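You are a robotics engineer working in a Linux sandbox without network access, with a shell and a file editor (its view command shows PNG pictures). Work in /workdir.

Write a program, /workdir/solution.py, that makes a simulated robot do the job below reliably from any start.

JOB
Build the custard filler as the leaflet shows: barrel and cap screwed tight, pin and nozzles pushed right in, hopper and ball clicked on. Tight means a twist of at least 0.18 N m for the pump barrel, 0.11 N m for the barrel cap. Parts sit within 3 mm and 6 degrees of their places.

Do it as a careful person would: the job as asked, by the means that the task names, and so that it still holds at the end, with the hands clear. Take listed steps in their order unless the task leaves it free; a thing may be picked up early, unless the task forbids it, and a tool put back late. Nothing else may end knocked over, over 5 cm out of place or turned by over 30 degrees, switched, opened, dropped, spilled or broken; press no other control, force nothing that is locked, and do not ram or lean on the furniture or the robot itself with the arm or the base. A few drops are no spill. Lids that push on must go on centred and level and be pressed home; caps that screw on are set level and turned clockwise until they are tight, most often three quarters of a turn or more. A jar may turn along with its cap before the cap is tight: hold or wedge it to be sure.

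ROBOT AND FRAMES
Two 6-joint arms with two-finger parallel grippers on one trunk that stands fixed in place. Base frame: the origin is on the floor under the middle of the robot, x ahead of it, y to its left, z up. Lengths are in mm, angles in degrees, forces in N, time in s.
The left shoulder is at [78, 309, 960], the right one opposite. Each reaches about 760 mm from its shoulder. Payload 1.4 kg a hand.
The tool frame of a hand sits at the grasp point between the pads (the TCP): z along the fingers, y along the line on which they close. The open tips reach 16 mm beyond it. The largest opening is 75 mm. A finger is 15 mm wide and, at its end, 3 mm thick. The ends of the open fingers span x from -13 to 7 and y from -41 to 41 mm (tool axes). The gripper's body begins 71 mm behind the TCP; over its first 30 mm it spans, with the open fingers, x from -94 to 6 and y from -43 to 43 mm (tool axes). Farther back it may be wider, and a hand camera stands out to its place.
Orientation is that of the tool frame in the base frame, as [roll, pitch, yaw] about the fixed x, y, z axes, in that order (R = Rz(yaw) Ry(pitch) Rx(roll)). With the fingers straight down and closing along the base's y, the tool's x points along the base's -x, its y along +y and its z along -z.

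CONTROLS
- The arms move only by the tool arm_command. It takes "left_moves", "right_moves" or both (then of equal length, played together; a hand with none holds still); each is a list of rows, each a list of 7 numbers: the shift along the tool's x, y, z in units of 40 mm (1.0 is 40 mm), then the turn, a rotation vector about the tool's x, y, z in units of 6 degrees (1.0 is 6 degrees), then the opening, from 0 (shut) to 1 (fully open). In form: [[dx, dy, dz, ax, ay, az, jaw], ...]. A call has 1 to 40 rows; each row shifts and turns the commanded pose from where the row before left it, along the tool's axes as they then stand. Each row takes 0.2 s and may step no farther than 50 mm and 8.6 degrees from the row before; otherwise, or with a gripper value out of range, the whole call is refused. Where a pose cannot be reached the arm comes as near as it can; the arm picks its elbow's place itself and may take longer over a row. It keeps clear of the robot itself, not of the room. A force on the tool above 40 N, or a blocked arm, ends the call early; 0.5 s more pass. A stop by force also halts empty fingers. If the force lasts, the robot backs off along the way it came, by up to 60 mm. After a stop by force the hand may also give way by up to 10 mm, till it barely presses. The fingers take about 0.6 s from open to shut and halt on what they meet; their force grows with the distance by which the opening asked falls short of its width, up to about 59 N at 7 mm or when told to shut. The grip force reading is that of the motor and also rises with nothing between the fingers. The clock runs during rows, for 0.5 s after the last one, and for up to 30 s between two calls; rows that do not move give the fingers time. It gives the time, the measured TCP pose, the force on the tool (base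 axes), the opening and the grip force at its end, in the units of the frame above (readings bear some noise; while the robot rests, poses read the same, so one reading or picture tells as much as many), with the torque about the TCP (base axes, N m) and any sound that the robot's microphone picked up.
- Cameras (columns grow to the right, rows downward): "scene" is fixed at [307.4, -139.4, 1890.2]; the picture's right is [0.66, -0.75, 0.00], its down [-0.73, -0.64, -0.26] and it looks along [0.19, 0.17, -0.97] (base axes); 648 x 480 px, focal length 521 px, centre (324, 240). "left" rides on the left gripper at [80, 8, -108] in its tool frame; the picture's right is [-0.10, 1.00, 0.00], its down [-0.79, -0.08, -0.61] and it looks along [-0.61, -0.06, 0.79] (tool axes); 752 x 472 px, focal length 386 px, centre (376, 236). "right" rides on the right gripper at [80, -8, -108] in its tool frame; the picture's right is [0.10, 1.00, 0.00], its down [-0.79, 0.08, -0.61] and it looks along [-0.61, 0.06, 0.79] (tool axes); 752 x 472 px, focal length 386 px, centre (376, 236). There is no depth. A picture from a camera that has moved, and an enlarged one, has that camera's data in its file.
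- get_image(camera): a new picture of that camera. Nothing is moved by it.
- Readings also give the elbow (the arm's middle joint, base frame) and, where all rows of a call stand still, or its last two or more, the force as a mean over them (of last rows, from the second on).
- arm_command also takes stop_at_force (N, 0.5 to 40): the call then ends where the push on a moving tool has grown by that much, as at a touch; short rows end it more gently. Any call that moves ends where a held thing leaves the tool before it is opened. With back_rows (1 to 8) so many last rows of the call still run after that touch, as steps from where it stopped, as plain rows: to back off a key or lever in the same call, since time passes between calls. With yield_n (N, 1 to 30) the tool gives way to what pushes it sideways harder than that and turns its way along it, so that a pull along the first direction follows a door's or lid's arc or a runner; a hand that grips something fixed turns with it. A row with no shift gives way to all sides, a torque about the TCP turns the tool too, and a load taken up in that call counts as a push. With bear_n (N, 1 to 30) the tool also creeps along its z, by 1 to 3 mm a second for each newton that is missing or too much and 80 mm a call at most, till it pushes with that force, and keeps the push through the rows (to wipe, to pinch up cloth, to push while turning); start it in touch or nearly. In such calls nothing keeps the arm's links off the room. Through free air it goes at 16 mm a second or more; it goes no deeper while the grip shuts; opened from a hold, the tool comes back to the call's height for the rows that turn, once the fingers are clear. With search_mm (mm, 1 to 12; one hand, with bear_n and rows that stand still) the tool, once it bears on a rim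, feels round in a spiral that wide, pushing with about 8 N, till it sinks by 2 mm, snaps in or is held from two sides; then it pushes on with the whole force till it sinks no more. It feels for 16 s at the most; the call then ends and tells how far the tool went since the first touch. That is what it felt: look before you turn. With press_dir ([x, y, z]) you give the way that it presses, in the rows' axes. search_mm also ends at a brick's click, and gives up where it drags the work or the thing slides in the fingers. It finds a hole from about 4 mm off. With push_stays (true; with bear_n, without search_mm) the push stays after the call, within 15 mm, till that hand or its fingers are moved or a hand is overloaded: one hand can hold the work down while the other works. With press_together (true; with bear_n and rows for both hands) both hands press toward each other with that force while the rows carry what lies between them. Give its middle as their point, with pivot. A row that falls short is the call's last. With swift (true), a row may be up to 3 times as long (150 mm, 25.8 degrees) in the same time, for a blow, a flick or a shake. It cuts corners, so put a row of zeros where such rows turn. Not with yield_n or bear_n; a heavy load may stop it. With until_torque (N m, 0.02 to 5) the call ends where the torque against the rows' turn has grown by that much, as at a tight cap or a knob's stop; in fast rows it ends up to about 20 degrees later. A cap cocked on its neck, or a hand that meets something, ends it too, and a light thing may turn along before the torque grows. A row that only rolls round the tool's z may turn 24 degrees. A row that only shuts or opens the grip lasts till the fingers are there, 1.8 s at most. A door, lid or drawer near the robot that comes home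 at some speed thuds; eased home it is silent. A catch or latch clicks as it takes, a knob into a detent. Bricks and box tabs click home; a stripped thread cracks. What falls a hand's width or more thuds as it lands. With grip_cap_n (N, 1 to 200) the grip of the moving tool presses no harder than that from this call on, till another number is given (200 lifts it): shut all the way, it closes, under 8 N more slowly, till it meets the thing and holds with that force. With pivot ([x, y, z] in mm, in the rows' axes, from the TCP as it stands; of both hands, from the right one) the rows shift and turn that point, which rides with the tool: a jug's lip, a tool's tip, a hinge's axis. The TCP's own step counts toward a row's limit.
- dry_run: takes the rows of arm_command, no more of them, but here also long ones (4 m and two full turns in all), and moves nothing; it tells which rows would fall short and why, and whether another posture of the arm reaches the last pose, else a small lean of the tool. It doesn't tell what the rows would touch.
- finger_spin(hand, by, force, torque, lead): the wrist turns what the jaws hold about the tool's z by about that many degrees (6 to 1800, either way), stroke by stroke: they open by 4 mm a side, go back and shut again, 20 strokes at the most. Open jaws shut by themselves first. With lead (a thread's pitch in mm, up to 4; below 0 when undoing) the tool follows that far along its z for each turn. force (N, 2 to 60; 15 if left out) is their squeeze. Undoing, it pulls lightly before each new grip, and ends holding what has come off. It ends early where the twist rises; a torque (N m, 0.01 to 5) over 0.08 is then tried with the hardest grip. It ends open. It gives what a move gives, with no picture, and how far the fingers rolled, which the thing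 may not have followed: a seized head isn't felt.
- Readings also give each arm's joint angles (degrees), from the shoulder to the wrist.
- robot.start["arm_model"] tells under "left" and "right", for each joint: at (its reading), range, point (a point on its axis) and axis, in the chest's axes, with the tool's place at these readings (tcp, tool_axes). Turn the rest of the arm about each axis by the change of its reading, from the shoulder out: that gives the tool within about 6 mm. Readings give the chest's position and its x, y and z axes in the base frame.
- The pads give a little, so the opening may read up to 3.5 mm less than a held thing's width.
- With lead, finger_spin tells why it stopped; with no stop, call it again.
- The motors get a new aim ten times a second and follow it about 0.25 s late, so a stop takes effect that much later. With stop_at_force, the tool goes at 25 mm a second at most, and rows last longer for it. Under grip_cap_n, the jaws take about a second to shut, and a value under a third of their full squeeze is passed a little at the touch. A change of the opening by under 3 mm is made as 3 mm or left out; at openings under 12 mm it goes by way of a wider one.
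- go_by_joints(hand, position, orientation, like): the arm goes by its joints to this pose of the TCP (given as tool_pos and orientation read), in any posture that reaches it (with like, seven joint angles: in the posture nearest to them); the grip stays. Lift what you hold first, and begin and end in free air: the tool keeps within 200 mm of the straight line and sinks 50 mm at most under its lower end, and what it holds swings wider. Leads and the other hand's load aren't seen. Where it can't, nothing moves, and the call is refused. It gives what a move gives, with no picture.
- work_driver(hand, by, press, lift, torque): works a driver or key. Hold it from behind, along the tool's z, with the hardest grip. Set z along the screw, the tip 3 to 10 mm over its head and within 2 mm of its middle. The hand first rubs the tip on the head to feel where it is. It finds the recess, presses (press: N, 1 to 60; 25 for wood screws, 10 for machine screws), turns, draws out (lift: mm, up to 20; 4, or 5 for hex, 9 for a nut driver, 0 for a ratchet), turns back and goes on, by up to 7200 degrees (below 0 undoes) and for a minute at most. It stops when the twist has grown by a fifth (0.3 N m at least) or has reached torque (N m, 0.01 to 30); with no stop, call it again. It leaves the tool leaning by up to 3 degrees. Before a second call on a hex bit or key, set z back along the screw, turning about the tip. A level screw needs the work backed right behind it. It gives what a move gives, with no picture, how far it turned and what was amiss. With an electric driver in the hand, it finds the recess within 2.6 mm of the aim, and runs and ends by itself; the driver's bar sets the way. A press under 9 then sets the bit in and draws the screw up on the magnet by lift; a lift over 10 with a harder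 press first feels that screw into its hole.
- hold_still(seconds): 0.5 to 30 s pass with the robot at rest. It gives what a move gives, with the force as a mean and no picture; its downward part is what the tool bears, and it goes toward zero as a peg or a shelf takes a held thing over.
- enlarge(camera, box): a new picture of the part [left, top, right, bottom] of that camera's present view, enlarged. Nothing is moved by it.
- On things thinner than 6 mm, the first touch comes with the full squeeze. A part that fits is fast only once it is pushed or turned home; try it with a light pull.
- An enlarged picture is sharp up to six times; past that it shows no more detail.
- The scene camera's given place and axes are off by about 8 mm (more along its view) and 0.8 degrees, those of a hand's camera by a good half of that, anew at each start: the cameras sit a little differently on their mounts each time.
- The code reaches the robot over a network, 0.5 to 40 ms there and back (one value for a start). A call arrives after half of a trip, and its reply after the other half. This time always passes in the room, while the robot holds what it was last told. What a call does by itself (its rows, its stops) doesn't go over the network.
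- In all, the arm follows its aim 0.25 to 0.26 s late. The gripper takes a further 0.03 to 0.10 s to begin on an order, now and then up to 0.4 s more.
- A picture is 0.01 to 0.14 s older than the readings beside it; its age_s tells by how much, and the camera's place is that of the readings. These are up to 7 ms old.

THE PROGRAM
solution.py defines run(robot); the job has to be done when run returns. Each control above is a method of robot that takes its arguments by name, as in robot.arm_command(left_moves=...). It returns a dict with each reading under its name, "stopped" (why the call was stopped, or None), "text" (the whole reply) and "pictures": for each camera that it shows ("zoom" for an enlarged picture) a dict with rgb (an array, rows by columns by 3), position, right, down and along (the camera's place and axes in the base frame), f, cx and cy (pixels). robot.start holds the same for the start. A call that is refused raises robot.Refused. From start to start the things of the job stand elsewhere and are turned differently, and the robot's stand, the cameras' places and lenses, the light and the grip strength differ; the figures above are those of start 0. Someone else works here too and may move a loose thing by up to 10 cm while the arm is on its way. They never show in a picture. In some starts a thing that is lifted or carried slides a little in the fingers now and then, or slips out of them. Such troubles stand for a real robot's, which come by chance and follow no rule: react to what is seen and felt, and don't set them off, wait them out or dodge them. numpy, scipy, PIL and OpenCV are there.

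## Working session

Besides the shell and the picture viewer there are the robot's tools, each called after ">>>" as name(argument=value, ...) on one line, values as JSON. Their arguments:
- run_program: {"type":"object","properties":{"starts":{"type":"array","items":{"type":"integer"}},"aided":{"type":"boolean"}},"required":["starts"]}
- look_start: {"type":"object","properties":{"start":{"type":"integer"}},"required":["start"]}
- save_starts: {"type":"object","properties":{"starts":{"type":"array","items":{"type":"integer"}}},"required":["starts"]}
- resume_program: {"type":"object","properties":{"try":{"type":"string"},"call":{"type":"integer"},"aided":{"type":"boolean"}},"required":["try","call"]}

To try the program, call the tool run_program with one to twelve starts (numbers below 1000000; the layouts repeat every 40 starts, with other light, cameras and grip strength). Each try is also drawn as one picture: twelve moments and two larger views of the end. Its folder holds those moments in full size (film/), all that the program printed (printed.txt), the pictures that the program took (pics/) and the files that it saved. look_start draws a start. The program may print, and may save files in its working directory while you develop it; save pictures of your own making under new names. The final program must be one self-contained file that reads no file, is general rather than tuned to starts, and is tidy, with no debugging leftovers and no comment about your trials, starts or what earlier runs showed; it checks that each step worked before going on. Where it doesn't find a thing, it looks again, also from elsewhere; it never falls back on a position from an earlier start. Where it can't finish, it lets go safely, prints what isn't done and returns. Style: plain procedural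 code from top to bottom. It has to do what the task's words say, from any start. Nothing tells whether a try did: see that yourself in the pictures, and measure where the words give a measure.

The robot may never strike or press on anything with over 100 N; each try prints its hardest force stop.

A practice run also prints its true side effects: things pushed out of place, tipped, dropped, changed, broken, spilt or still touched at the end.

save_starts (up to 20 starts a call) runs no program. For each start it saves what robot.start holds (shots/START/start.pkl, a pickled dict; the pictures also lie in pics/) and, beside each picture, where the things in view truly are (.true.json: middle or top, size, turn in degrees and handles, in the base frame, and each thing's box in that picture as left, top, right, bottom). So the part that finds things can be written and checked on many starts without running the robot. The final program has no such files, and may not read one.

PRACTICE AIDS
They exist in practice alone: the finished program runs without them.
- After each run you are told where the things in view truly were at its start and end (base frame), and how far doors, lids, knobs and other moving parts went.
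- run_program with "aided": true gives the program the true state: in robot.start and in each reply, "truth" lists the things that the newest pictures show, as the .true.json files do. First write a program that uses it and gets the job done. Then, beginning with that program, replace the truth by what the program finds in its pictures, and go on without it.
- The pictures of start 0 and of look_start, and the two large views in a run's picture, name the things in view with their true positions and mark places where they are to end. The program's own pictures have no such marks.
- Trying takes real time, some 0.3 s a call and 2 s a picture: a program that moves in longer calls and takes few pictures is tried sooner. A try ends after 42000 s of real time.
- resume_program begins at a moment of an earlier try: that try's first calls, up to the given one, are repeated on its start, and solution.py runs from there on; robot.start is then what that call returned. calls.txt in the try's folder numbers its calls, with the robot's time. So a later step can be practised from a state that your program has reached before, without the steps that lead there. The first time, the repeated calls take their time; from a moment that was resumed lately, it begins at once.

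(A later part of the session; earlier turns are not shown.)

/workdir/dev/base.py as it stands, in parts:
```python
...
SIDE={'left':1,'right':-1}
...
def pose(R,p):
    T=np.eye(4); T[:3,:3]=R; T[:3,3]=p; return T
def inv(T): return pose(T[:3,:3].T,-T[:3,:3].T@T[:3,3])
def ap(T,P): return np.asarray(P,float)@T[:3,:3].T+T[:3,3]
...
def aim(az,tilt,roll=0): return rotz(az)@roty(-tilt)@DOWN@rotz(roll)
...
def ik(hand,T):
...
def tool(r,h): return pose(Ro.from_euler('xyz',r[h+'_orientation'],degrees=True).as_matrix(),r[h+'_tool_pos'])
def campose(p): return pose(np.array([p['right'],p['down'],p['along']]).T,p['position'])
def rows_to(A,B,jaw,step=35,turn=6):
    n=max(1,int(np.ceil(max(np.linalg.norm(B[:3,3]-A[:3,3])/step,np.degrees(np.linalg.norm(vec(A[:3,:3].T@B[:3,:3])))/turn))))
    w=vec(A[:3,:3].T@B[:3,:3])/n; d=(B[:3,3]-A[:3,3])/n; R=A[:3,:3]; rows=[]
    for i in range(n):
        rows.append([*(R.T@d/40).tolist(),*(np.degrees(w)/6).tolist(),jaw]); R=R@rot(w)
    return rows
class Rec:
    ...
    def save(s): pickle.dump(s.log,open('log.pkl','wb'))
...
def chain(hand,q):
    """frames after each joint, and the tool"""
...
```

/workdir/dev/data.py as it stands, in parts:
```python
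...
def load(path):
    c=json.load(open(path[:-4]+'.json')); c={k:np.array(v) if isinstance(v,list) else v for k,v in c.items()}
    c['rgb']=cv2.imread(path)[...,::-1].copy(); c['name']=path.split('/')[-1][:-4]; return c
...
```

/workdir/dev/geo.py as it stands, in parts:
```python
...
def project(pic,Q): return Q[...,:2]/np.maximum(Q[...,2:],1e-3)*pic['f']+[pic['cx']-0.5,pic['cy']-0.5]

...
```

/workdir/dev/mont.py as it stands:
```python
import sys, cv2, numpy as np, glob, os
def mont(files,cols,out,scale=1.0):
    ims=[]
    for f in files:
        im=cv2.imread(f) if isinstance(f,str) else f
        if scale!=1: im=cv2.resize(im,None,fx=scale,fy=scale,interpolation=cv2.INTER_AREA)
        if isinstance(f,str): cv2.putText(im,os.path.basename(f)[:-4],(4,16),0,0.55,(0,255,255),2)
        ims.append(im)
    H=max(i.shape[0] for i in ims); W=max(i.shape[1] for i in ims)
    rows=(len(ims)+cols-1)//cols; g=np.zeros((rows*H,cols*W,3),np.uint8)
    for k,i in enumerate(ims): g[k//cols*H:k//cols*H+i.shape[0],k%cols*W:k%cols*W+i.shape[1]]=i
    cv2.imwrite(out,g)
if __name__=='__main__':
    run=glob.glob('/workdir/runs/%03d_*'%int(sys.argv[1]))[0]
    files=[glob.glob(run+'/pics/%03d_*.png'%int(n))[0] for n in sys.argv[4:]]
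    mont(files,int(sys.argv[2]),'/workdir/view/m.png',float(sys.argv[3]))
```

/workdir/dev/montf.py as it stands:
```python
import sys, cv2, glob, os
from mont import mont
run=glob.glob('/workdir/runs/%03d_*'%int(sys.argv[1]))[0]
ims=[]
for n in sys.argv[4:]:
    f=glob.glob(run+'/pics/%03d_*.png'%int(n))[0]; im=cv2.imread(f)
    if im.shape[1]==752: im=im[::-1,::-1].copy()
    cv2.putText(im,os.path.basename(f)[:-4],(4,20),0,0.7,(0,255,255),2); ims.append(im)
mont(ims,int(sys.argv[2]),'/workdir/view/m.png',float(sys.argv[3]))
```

```bash
cd /workdir; cat > solution.py <<'E'
import sys, os, json
sys.path.insert(0,'/workdir/dev')
from base import *
np.set_printoptions(precision=2,suppress=True,linewidth=200)
def run(robot):
    R=Rec(robot); h='right'
    C={h:tool(R.last,h) for h in SIDE}
    def show(tag):
        T=tool(R.last,h); print(tag,'t',R.last['time'],'p',T[:3,3],'cmd-p',C[h][:3,3]-T[:3,3],'dq',ik(h,C[h])-ik(h,T),'F',R.last[h+'_force'],R.last.get(h+'_mean force'),R.last[h+'_ft_torque'],R.last['stopped'])
    def go(B,jaw=0.0,step=35,**k):
        R.arm_command(**{h+'_moves':rows_to(C[h],B,jaw,step)},**k); C[h]=B.copy()
    def still(n,**k): R.arm_command(**{h+'_moves':[[0,0,0,0,0,0,0]]*n},**k)
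    def sync(T):
        r=R.go_by_joints(hand=h,position=T[:3,3].tolist(),orientation=Ro.from_matrix(T[:3,:3]).as_euler('xyz',degrees=True).tolist()); C[h]=T.copy()
    at=lambda z:pose(aim(40,30),[440,90-60,z])   # over the plate's bare part
    at=lambda z:pose(aim(42,30),[465,95,z])
    go(pose(aim(42,30),[420,-60,930])); go(at(900)); go(at(800)); show('above'); R.get_image(camera=h)
    print(R.dry_run(right_moves=[[0,0,0,0,0,0,0]])['text'])
    for z in range(790,725,-6):
        go(at(z)); still(3); show(z)
        if R.last['stopped'] or R.last[h+'_force'][2]>28: break
    R.get_image(camera=h)
    for z in range(z+10,800,10): go(at(z)); show(z)
    go(at(810)); show('up')
    go(at(750),stop_at_force=5,step=10); show('stop5'); print(R.last['text'])
    still(3); show('still')
    C[h]=at(750); go(at(790)); show('up40')
    sync(at(810)); show('sync'); print(R.last['text'])
    go(at(790)); show('790')
    d=(C[h][:3,:3].T@[0,0,-1.]).tolist()
    still(20,bear_n=8,press_dir=d); show('bear8'); print(R.last['text'])
    still(3); show('still')
    still(20,bear_n=20,press_dir=d); show('bear20')
    still(3); show('still')
    go(at(830)); show('up40')
    sync(at(790)); show('sync')
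    still(5,bear_n=10,press_dir=d,search_mm=4); show('search'); print(R.last['text'])
    go(at(830)); show('up40')
    sync(at(830)); show('sync')
    # J2 alone, and steady descents
    for n in range(3):
        go(at(850)); q=ik(h,C[h]); q0=ik(h,tool(R.last,h))
        for k in range(1,5):
            go(chain(h,q+[0,0.7*k,0,0,0,0])[1]); print('J2',ik(h,tool(R.last,h))-q0)
    R.save()
E
```

```text
(no output)
```

>>> run_program(starts=[0])

```text
start 0: the program ran to its end; ended at 81 s after 64 calls; force stops 0; side effects: none; picture: runs/007_start0/film.png
truly, at the start (base frame, mm): filler body middle [510.0, 40.0, 855.0], turned -91.0 degrees; valve cone middle [428.0, 288.0, 764.0], turned -91.0 degrees; seal ring middle [429.0, 448.0, 763.0], turned -91.0 degrees; valve cone middle [427.0, 228.0, 764.0], turned -91.0 degrees; seal ring middle [428.0, 363.0, 763.0], turned -91.0 degrees; return spring middle [558.0, -153.0, 767.0], turned -91.0 degrees; piston middle [517.0, 258.0, 788.0], turned -91.0 degrees; dose collar middle [558.0, -223.0, 759.0], turned -91.0 degrees; pump handle middle [642.0, -334.0, 776.0], turned -91.0 degrees; pivot pin middle [460.0, -307.0, 772.0], turned -91.0 degrees; drip catcher middle [643.0, -184.0, 761.0], turned -91.0 degrees; filling nozzle middle [458.0, -162.0, 772.0], turned -91.0 degrees; filling nozzle middle [458.0, -232.0, 772.0], turned -91.0 degrees; hopper top middle [628.0, 276.0, 767.0], turned -91.0 degrees; pump barrel middle [519.0, 438.0, 789.0], turned -91.0 degrees; barrel cap middle [518.0, 348.0, 761.0], turned -91.0 degrees
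truly, at the end (base frame, mm): filler body middle [510.0, 40.0, 855.0], turned -91.0 degrees; valve cone middle [428.0, 289.0, 764.0], turned -91.0 degrees; seal ring middle [429.0, 449.0, 763.0], turned -91.0 degrees; valve cone middle [427.0, 229.0, 764.0], turned -91.0 degrees; seal ring middle [429.0, 364.0, 763.0], turned -91.0 degrees; return spring middle [558.0, -153.0, 767.0], turned -91.0 degrees; piston middle [518.0, 258.0, 788.0], turned -91.0 degrees; dose collar middle [558.0, -223.0, 759.0], turned -91.0 degrees; pump handle middle [642.0, -334.0, 776.0], turned -91.0 degrees; pivot pin middle [460.0, -306.0, 772.0], turned -91.0 degrees; drip catcher middle [643.0, -184.0, 761.0], turned -91.0 degrees; filling nozzle middle [458.0, -162.0, 772.0], turned -91.0 degrees; filling nozzle middle [458.0, -232.0, 772.0], turned -91.0 degrees; hopper top middle [628.0, 277.0, 767.0], turned -91.0 degrees; pump barrel middle [519.0, 438.0, 789.0], turned -91.0 degrees; barrel cap middle [518.0, 348.0, 761.0], turned -91.0 degrees
1, 0.02] None
bear20 t 47.0 p [491.5 121.6 784.5] cmd-p [-26.5 -26.6   5.5] dq [-0.06 -3.08  1.18 10.41 -0.04  0.16] F [-5.9, -6.4, 18.4] [-6.54, -6.43, 16.01] [-0.12, 0.13, 0.0] None
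still t 48.2 p [491.5 121.6 784.5] cmd-p [-26.5 -26.6   5.5] dq [-0.06 -3.08  1.18 10.41 -0.04  0.16] F [-6.0, -7.2, 17.8] [-6.25, -5.91, 17.99] [-0.13, 0.12, 0.0] None
up40 t 49.1 p [492.3 120.5 788.2] cmd-p [-27.3 -25.5  41.8] dq [ 0.07 -5.5  -2.86 17.07 -0.03  0.19] F [3.2, 3.8, 7.7] None [-0.05, 0.03, -0.04] None
sync t 49.9 p [474.3 104.9 789.9] cmd-p [-9.3 -9.9  0.1] dq [-0.08 -1.05  0.99  2.86 -0.04  0.17] F [1.0, 1.6, 0.9] None [0.04, -0.06, 0.03] None
search t 67.8 p [474.6 102.4 786.9] cmd-p [-9.6 -7.4  3.1] dq [  0.28   4.18 -13.17  18.82   0.36  -0.46] F [-0.5, 0.5, 7.9] [-0.89, -0.58, 8.42] [0.02, 0.03, 0.04] None
time: 67.8
left_tool_pos: [283.6, 435.6, 998.2]
left_orientation: [179.1, 0.2, -179.8]
left_force: [0.4, -0.3, 0.5]
left_mean force: [-0.04, -0.01, 0.01]
left_ft_torque: [-0.01, 0.0, 0.02]
left_finger_gap: 74.9
left_grasp_force: 0.2
left_joint angles: [-26.5, 5.7, 0.0, 94.5, 79.3, 90.7, -26.3]
left_elbow: [101.0, 320.9, 1223.1]
right_tool_pos: [474.6, 102.4, 786.9]
right_orientation: [178.7, 39.8, -139.2]
right_force: [-0.5, 0.5, 7.9]
right_mean force: [-0.89, -0.58, 8.42]
right_ft_torque: [0.02, 0.03, 0.04]
right_finger_gap: 0.0
right_grasp_force: 42.5
right_joint angles: [44.2, 53.9, 0.0, 77.1, 9.1, 90.9, 2.6]
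right_elbow: [227.2, -137.1, 1115.2]
right joints allow a turn about the tool's z of: [120.0, -120.0]
the right tool went since the first touch: [0.3, 0.1, -0.4]
chest position: [-0.2, 0.1, 959.9]
chest axes: [[1.0, 0.0, 0.0002], [0.0, 1.0, 0.0], [-0.0002, 0.0, 1.0]]
up40 t 68.8 p [463.2  89.8 789.2] cmd-p [ 1.8  5.2 40.8] dq [  0.39   2.54 -16.83  19.91   0.49   0.12] F [2.7, 2.4, 2.2] None [0.05, -0.01, -0.02] None
sync t 69.7 p [466.4  95.5 836.9] cmd-p [-1.4 -0.5 -6.9] dq [ 0.19  0.9  -0.35  0.27  0.46  0.18] F [-2.8, -3.6, 0.2] None [0.06, -0.03, 0.02] None
J2 [ 0.01  0.06 -0.06  0.01  0.05 -0.08]
J2 [ 0.03  0.33  0.13 -0.16  0.15 -0.06]
J2 [-0.02  1.12  0.19 -0.11  0.   -0.08]
J2 [-0.06  1.82 -0.01  0.1   0.06 -0.1 ]
J2 [ 0.01  0.07 -0.14 -0.02  0.01  0.01]
J2 [ 0.03 -0.02 -0.07 -0.41  0.03  0.02]
J2 [ 0.05  0.06  0.11 -0.37  0.03  0.04]
J2 [ 0.04  0.35  0.04 -0.3   0.01  0.04]
J2 [ 0.04 -0.26  0.01 -0.15  0.03  0.03]
J2 [ 0.02 -0.22  0.14 -0.22  0.02  0.01]
J2 [ 0.08 -0.24  0.29 -0.35  0.05  0.07]
J2 [ 0.08  0.13  0.43 -0.45  0.04  0.08]
```

```bash
cd /workdir; grep -v '^left_\|^chest' runs/007_start0/printed.txt | head -75 | cut -c1-230
```

```text
above t 5.0 p [468.3  97.9 810.1] cmd-p [ -3.3  -2.9 -10.1] dq [ 0.05  0.48  1.15 -0.73  0.2   0.41] F [0.2, 0.1, 1.1] None [-0.01, 0.03, 0.03] None
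every row is in reach
790 t 7.0 p [467.5  97.  799.4] cmd-p [-2.5 -2.  -9.4] dq [ 0.06  0.62  0.8  -0.71  0.21  0.41] F [0.2, -0.2, 0.4] [0.09, -0.46, 1.01] [0.01, 0.03, 0.02] None
784 t 8.8 p [467.4  97.5 793.5] cmd-p [-2.4 -2.5 -9.5] dq [ 0.01  0.68  0.67 -0.55  0.18  0.37] F [1.0, -0.2, 0.6] [0.56, 0.33, 0.8] [0.0, 0.04, 0.04] None
778 t 10.7 p [467.5  97.7 788.3] cmd-p [ -2.5  -2.7 -10.3] dq [ 0.01  0.73  0.77 -0.7   0.18  0.37] F [-0.1, -0.5, 1.2] [0.17, -0.18, 1.46] [-0.02, 0.05, 0.02] None
772 t 12.6 p [467.8  97.8 788.1] cmd-p [ -2.8  -2.8 -16.1] dq [ 0.01  1.32  0.99 -1.4   0.13  0.29] F [-0.5, 0.1, 4.4] [0.42, -0.07, 4.45] [-0.04, 0.06, 0.04] None
766 t 14.4 p [469.1  99.2 787.7] cmd-p [ -4.1  -4.2 -21.7] dq [-0.    1.85  1.13 -1.57  0.1   0.28] F [-1.2, -0.5, 6.8] [-0.06, -0.29, 6.04] [-0.07, 0.1, 0.07] None
760 t 16.3 p [470.3  99.9 787.3] cmd-p [ -5.3  -4.9 -27.3] dq [ 0.03  2.45  1.16 -1.81  0.11  0.32] F [-0.3, -1.6, 7.8] [-0.77, -0.78, 7.84] [-0.07, 0.08, 0.0] None
754 t 18.2 p [473.  102.3 787.2] cmd-p [ -8.   -7.3 -33.2] dq [ 0.07  2.95  1.27 -1.51  0.2   0.37] F [-0.5, -1.8, 6.9] [-1.24, -1.35, 6.23] [-0.05, 0.13, 0.07] None
748 t 20.1 p [473.6 103.5 786.9] cmd-p [ -8.6  -8.5 -38.9] dq [ 0.02  3.53  1.4  -1.92  0.16  0.33] F [-1.9, -2.8, 10.7] [-1.99, -2.3, 8.7] [-0.09, 0.11, 0.01] None
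742 t 21.9 p [475.1 104.4 786.5] cmd-p [-10.1  -9.4 -44.5] dq [ 0.05  4.08  1.51 -2.19  0.11  0.28] F [-3.4, -3.3, 10.5] [-2.89, -3.27, 10.7] [-0.08, 0.12, -0.02] None
736 t 23.8 p [476.3 105.5 786.1] cmd-p [-11.3 -10.5 -50.1] dq [ 0.05  4.76  1.33 -2.19  0.09  0.29] F [-4.8, -4.1, 12.4] [-4.91, -4.82, 12.36] [-0.1, 0.12, 0.0] None
730 t 25.7 p [477.6 107.6 785.5] cmd-p [-12.6 -12.6 -55.5] dq [-0.02  5.24  1.5  -2.34  0.04  0.25] F [-5.6, -6.1, 14.4] [-5.59, -5.5, 13.81] [-0.09, 0.16, 0.05] None
740 t 26.4 p [477.5 107.5 786.6] cmd-p [-12.5 -12.5 -46.6] dq [-0.01  4.17  1.43 -1.2   0.1   0.34] F [-3.4, -4.7, 12.3] None [-0.08, 0.09, 0.04] None
750 t 27.2 p [478.1 107.4 787.6] cmd-p [-13.1 -12.4 -37.6] dq [ 0.03  3.02  1.51 -0.12  0.07  0.29] F [-1.6, -2.7, 8.9] None [-0.01, 0.01, 0.05] None
760 t 27.9 p [477.7 107.4 788.3] cmd-p [-12.7 -12.4 -28.3] dq [0.01 2.06 1.12 1.22 0.11 0.36] F [-2.1, -1.8, 4.9] None [0.0, 0.02, 0.03] None
770 t 28.6 p [477.7 107.3 788.8] cmd-p [-12.7 -12.3 -18.8] dq [0.02 1.09 0.73 2.59 0.12 0.36] F [-1.3, -1.7, 1.1] None [0.07, -0.04, 0.02] None
780 t 29.4 p [476.5 105.7 788.9] cmd-p [-11.5 -10.7  -8.9] dq [0.06 0.12 0.49 3.21 0.16 0.38] F [-0.5, -1.6, 1.4] None [0.0, -0.03, 0.0] None
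790 t 30.1 p [471.9 101.4 789.6] cmd-p [-6.9 -6.4  0.4] dq [ 0.03 -0.59  0.3   2.4   0.1   0.33] F [0.2, -1.4, 0.6] None [0.04, -0.04, 0.04] None
up t 30.8 p [460.8  89.6 794.1] cmd-p [ 4.2  5.4 15.9] dq [ 0.09 -1.11 -1.09  0.5   0.1   0.4 ] F [-0.7, -0.7, -1.6] None [0.03, -0.04, 0.01] None
stop5 t 33.3 p [468.4  97.3 789.1] cmd-p [ -3.4  -2.3 -39.1] dq [ 0.09  4.01  1.2  -4.    0.16  0.36] F [-0.5, 1.2, 0.1] None [-0.01, 0.0, 0.02] stopped in row 5 (right hand): the force on the tool changed by as much as was asked;
time: 33.3
right_tool_pos: [468.4, 97.3, 789.1]
right_orientation: [180.0, 31.2, -137.7]
right_force: [-0.5, 1.2, 0.1]
right_ft_torque: [-0.01, 0.0, 0.02]
right_finger_gap: 0.0
right_grasp_force: 41.6
right_joint angles: [44.4, 58.2, 0.0, 64.5, 26.1, 91.1, 1.8]
right_elbow: [234.8, -129.1, 1099.1]
right joints allow a turn about the tool's z of: [120.0, -120.0]
stopped in row 5 (right hand): the force on the tool changed by as much as was asked; the commanded pose now lies on the row's line, as far along as the tool got
still t 34.4 p [468.4  97.3 789.1] cmd-p [ -3.4  -2.3 -39.1] dq [ 0.09  4.01  1.2  -4.    0.16  0.36] F [-0.3, -0.9, 0.0] [-0.35, -0.22, 0.32] [-0.01, 0.04, 0.01] None
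up40 t 35.3 p [463.3  91.6 812.7] cmd-p [  1.7   3.4 -22.7] dq [ 0.14  2.34  1.07 -3.9   0.19  0.46] F [0.0, 0.9, -2.6] None [-0.01, -0.01, 0.03] None
sync t 36.1 p [464.7  94.9 814. ] cmd-p [ 0.3  0.1 -4. ] dq [ 0.01  0.58 -0.24 -0.14  0.15  0.27] F [0.1, -0.3, -0.6] None [-0.03, 0.0, 0.03] None
time: 36.1
right_tool_pos: [464.7, 94.9, 814.0]
right_orientation: [-180.0, 30.2, -137.7]
right_force: [0.1, -0.3, -0.6]
right_ft_torque: [-0.03, 0.0, 0.03]
right_finger_gap: 0.0
right_grasp_force: 41.7
right_joint angles: [44.5, 56.0, 0.0, 62.5, 31.4, 91.2, 1.9]
right_elbow: [230.0, -133.1, 1108.1]
790 t 36.8 p [467.7  97.9 801.4] cmd-p [ -2.7  -2.9 -11.4] dq [-0.01  0.86  0.7  -0.56  0.06  0.18] F [0.2, 0.1, 1.1] None [-0.02, 0.04, 0.01] None
bear8 t 41.4 p [471.5 101.6 786.8] cmd-p [-6.5 -6.6  3.2] dq [ 0.   -0.72 -0.17  3.09  0.13  0.22] F [-3.7, -3.6, 8.7] [-2.19, -2.23, 5.84] [-0.06, 0.09, -0.03] None
time: 41.4
right_tool_pos: [471.5, 101.6, 786.8]
right_orientation: [179.9, 32.2, -137.8]
right_force: [-3.7, -3.6, 8.7]
right_mean force: [-2.19, -2.23, 5.84]
right_ft_torque: [-0.06, 0.09, -0.03]
right_finger_gap: 0.0
right_grasp_force: 41.8
right_joint angles: [44.5, 58.8, 0.0, 64.2, 24.8, 91.2, 2.0]
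right_elbow: [235.0, -127.9, 1097.0]
right joints allow a turn about the tool's z of: [120.0, -120.0]
still t 42.5 p [471.5 101.6 786.8] cmd-p [-6.5 -6.6  3.2] dq [ 0.   -0.72 -0.17  3.09  0.13  0.22] F [-3.8, -4.0, 8.7] [-3.84, -3.7, 9.28] [-0.05, 0.1, 0.02] None
bear20 t 47.0 p [491.5 121.6 784.5] cmd-p [-26.5 -26.6   5.5] dq [-0.06 -3.08  1.18 10.41 -0.04  0.16] F [-5.9, -6.4, 18.4] [-6.54, -6.43, 16.01] [-0.12, 0.13, 0.0] None
still t 48.2 p [491.5 121.6 784.5] cmd-p [-26.5 -26.6   5.5] dq [-0.06 -3.08  1.18 10.41 -0.04  0.16] F [-6.0, -7.2, 17.8] [-6.25, -5.91, 17.99] [-0.13, 0.12, 0.0] None
up40 t 49.1 p [492.3 120.5 788.2] cmd-p [-27.3 -25.5  41.8] dq [ 0.07 -5.5  -2.86 17.07 -0.03  0.19] F [3.2, 3.8, 7.7] None [-0.05, 0.03, -0.04] None
sync t 49.9 p [474.3 104.9 789.9] cmd-p [-9.3 -9.9  0.1] dq [-0.08 -1.05  0.99  2.86 -0.04  0.17] F [1.0, 1.6, 0.9] None [0.04, -0.06, 0.03] None
search t 67.8 p [474.6 102.4 786.9] cmd-p [-9.6 -7.4  3.1] dq [  0.28   4.18 -13.17  18.82   0.36  -0.46] F [-0.5, 0.5, 7.9] [-0.89, -0.58, 8.42] [0.02, 0.03, 0.04] None
time: 67.8
right_tool_pos: [474.6, 102.4, 786.9]
right_orientation: [178.7, 39.8, -139.2]
right_force: [-0.5, 0.5, 7.9]
right_mean force: [-0.89, -0.58, 8.42]
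right_ft_torque: [0.02, 0.03, 0.04]
right_finger_gap: 0.0
right_grasp_force: 42.5
right_joint angles: [44.2, 53.9, 0.0, 77.1, 9.1, 90.9, 2.6]
right_elbow: [227.2, -137.1, 1115.2]
right joints allow a turn about the tool's z of: [120.0, -120.0]
the right tool went since the first touch: [0.3, 0.1, -0.4]
```

```bash
cd /workdir
python3 - <<'E'
import cv2,pickle,sys,numpy as np
sys.path.insert(0,'dev')
from mont import mont
ims=[]
for s in range(20):
    st=pickle.load(open(f'shots/{s}/start.pkl','rb')); p=st['pictures']['scene']
    im=p['rgb'][...,::-1].copy(); cv2.putText(im,str(s),(4,30),0,1,(0,255,255),2); ims.append(im)
    print(s,p['position'].round(),p['along'].round(2),p['f'],st['left_tool_pos'],st['right_tool_pos'],st['chest position'])
mont(ims,5,'view/m.png',0.6)
E
```

```text
0 [ 307. -139. 1890.] [ 0.19  0.17 -0.97] 520.9 [283.5, 435.5, 998.2] [280.0, -181.8, 1000.5] [-0.1, 0.1, 959.9]
1 [ 193.  232. 1888.] [ 0.35 -0.22 -0.91] 566.4 [283.1, 431.3, 997.3] [326.7, -220.8, 1000.7] [0.0, -0.1, 959.9]
2 [ 333. -233. 1900.] [ 0.17  0.23 -0.96] 517.1 [283.4, 434.5, 997.6] [239.4, -489.3, 1028.2] [-0.0, -0.1, 960.1]
3 [ 236.   39. 1893.] [ 0.24 -0.01 -0.97] 602.1 [282.1, 432.8, 997.5] [327.9, -219.5, 1000.3] [-0.1, -0.2, 960.0]
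4 [ 287.  510. 1668.] [ 0.1  -0.69 -0.72] 649.6 [305.9, 302.9, 1000.1] [163.1, -542.7, 999.5] [-0.0, -0.0, 960.2]
5 [ 246.  124. 1906.] [ 0.23 -0.06 -0.97] 520.9 [283.3, 439.3, 998.5] [327.0, -220.1, 1000.7] [-0.0, 0.1, 960.1]
6 [ 202.  178. 1882.] [ 0.33 -0.15 -0.93] 571.6 [284.1, 434.2, 998.1] [241.5, -489.2, 1021.9] [0.2, -0.1, 959.9]
7 [ 289. -347. 1880.] [ 0.2   0.21 -0.96] 500.7 [303.7, 394.7, 997.7] [299.3, -257.9, 1000.4] [0.0, 0.0, 960.1]
8 [ 248.  160. 1887.] [ 0.25 -0.09 -0.96] 554.6 [281.4, 430.5, 997.2] [325.8, -223.3, 1000.5] [-0.0, -0.1, 960.1]
9 [ 235. -308. 1860.] [ 0.23  0.3  -0.93] 550.8 [281.3, 431.4, 998.2] [238.8, -490.2, 999.0] [0.0, -0.2, 960.0]
10 [ 196. -341. 1857.] [ 0.26  0.27 -0.93] 523.9 [296.9, 407.5, 999.3] [326.2, -221.0, 1000.2] [0.1, -0.1, 959.8]
11 [ 261. -109. 1896.] [ 0.19  0.11 -0.97] 546.8 [283.0, 432.5, 994.5] [238.6, -489.8, 1002.3] [0.2, 0.1, 960.2]
12 [  99.  168. 1830.] [ 0.39 -0.18 -0.9 ] 594.2 [295.5, 406.3, 996.9] [310.1, -243.8, 1000.1] [0.0, -0.0, 960.0]
13 [ 211.  266. 1848.] [ 0.33 -0.23 -0.92] 536.2 [280.4, 436.4, 999.1] [280.7, -180.5, 1000.2] [0.1, 0.0, 959.8]
14 [ 418. -862. 1556.] [ 0.16  0.71 -0.69] 582.6 [299.7, 397.3, 1000.2] [323.0, -224.7, 1000.4] [-0.1, -0.1, 959.9]
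15 [ 201.   67. 1894.] [ 0.27 -0.02 -0.96] 568.2 [287.1, 430.2, 998.0] [321.0, -229.1, 1000.6] [0.2, 0.0, 960.0]
16 [ 251. -268. 1872.] [ 0.23  0.28 -0.93] 548.8 [283.4, 432.3, 1000.1] [236.0, -489.4, 1000.7] [-0.0, -0.0, 960.2]
17 [ 452.  436. 1730.] [-0.05 -0.65 -0.76] 565.7 [305.4, 300.9, 999.9] [159.1, -545.8, 1000.0] [0.1, -0.1, 960.0]
18 [  75.  -14. 1841.] [ 0.36  0.06 -0.93] 575.0 [283.3, 431.3, 999.1] [239.9, -489.4, 999.5] [-0.0, -0.1, 960.0]
19 [ -23. -783. 1881.] [ 0.4   0.55 -0.74] 659.4 [273.6, 449.5, 1021.4] [287.6, -167.4, 1000.2] [-0.3, 0.1, 960.1]
```

View /workdir/view/m.png

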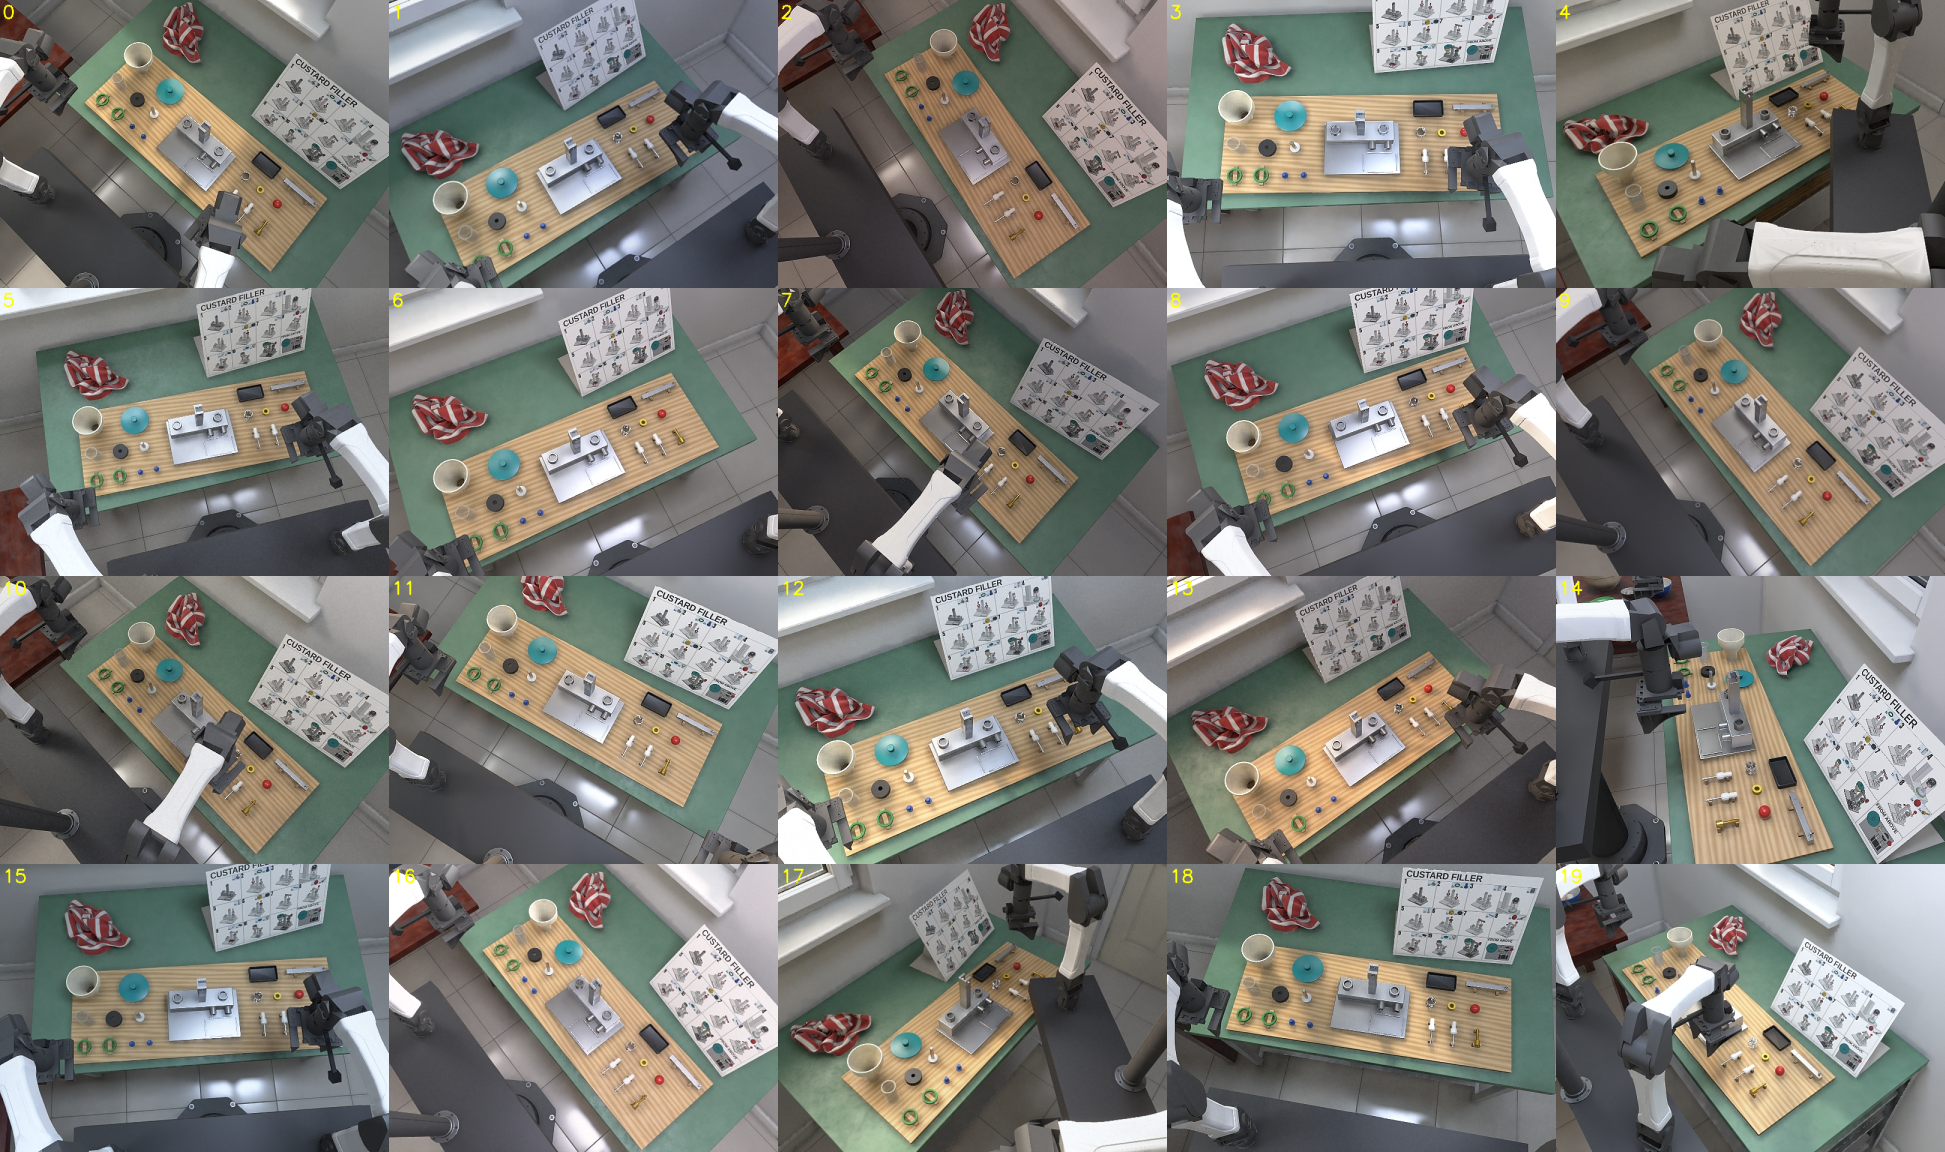

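```bash
cd /workdir; python3 dev/montf.py 4 3 0.85 42 46 50 56 60 66 38 87 93 97 100 106
```

```text
(no output)
```

View /workdir/view/m.png

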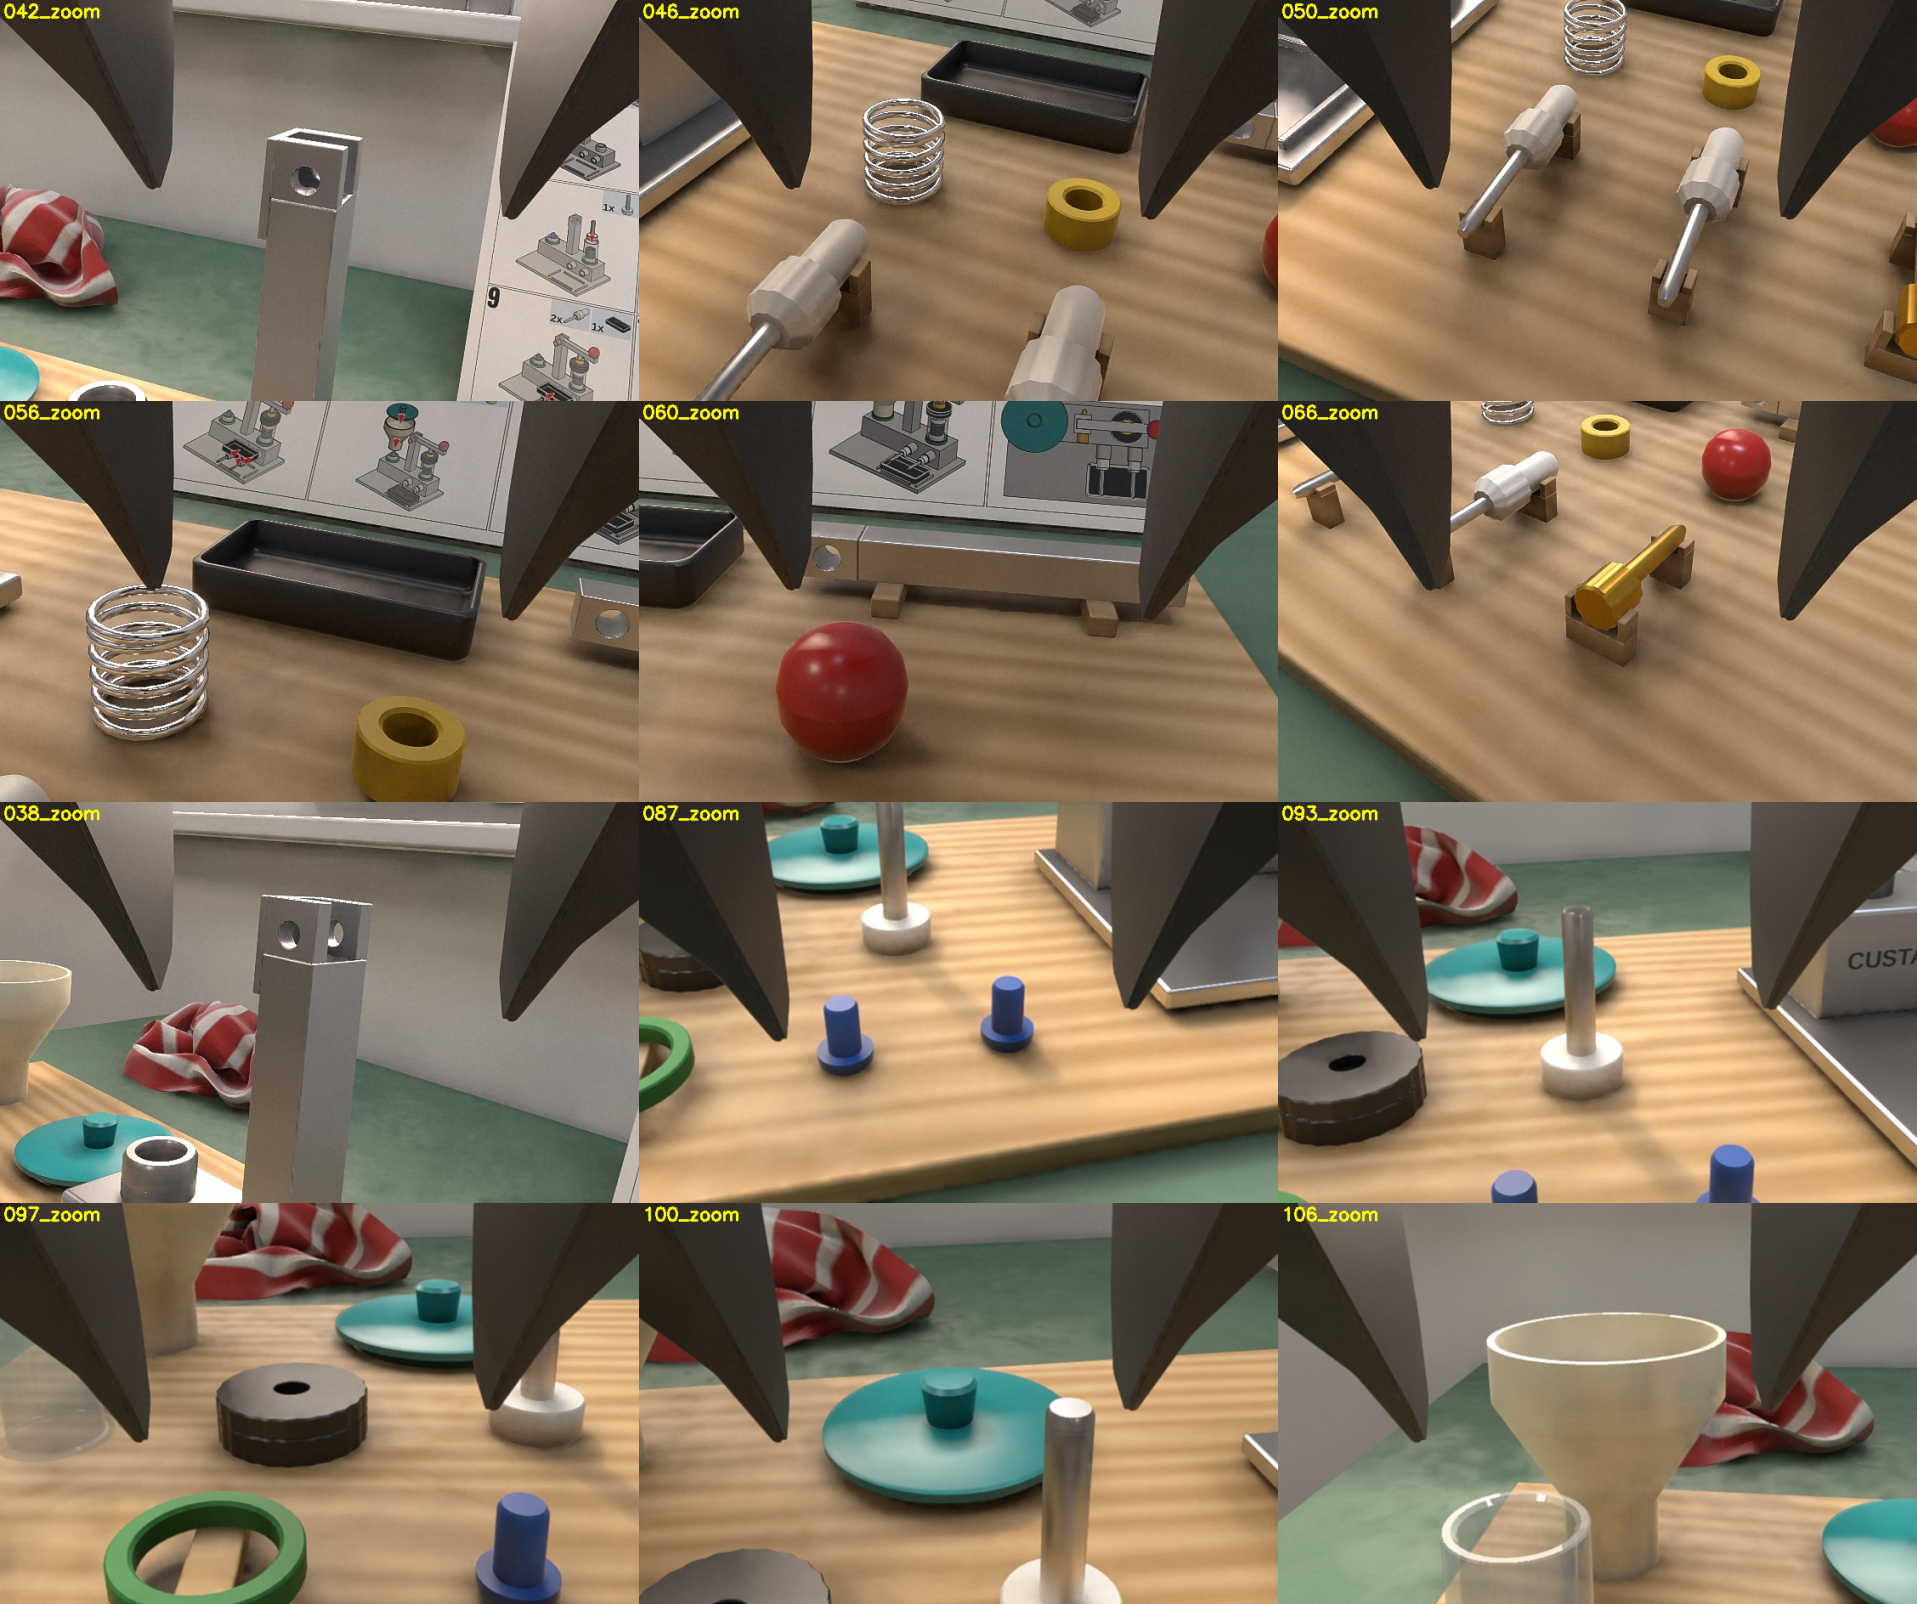

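```bash
cd /workdir/dev; python3 - <<'E'
from geo import *
from mont import mont
import pickle
ims=[]
for s in (17,4,9,2,14,5):
    st=pickle.load(open(f'../shots/{s}/start.pkl','rb')); p=st['pictures']['scene']; C=inv(campose(p))
    im=p['rgb'][...,::-1].copy()
    def line(a,b,c=(0,255,255)):
        Q=ap(C,np.linspace(a,b,60)); Q=Q[Q[:,2]>50]
        for u in project(p,Q): cv2.circle(im,tuple(int(v) for v in u),1,c,-1)
    z=890;x0,x1,y=-130,130,400
    for a,b in (((x0,-y,z),(x1,-y,z)),((x1,-y,z),(x1,y,z)),((x1,y,z),(x0,y,z)),((x0,y,z),(x0,-y,z))): line(a,b)
    line((-60,0,z),(-60,0,1700),(0,0,255))
    ims.append(im)
mont(ims,3,'../view/m.png',0.9)
E
```

```text
(no output)
```

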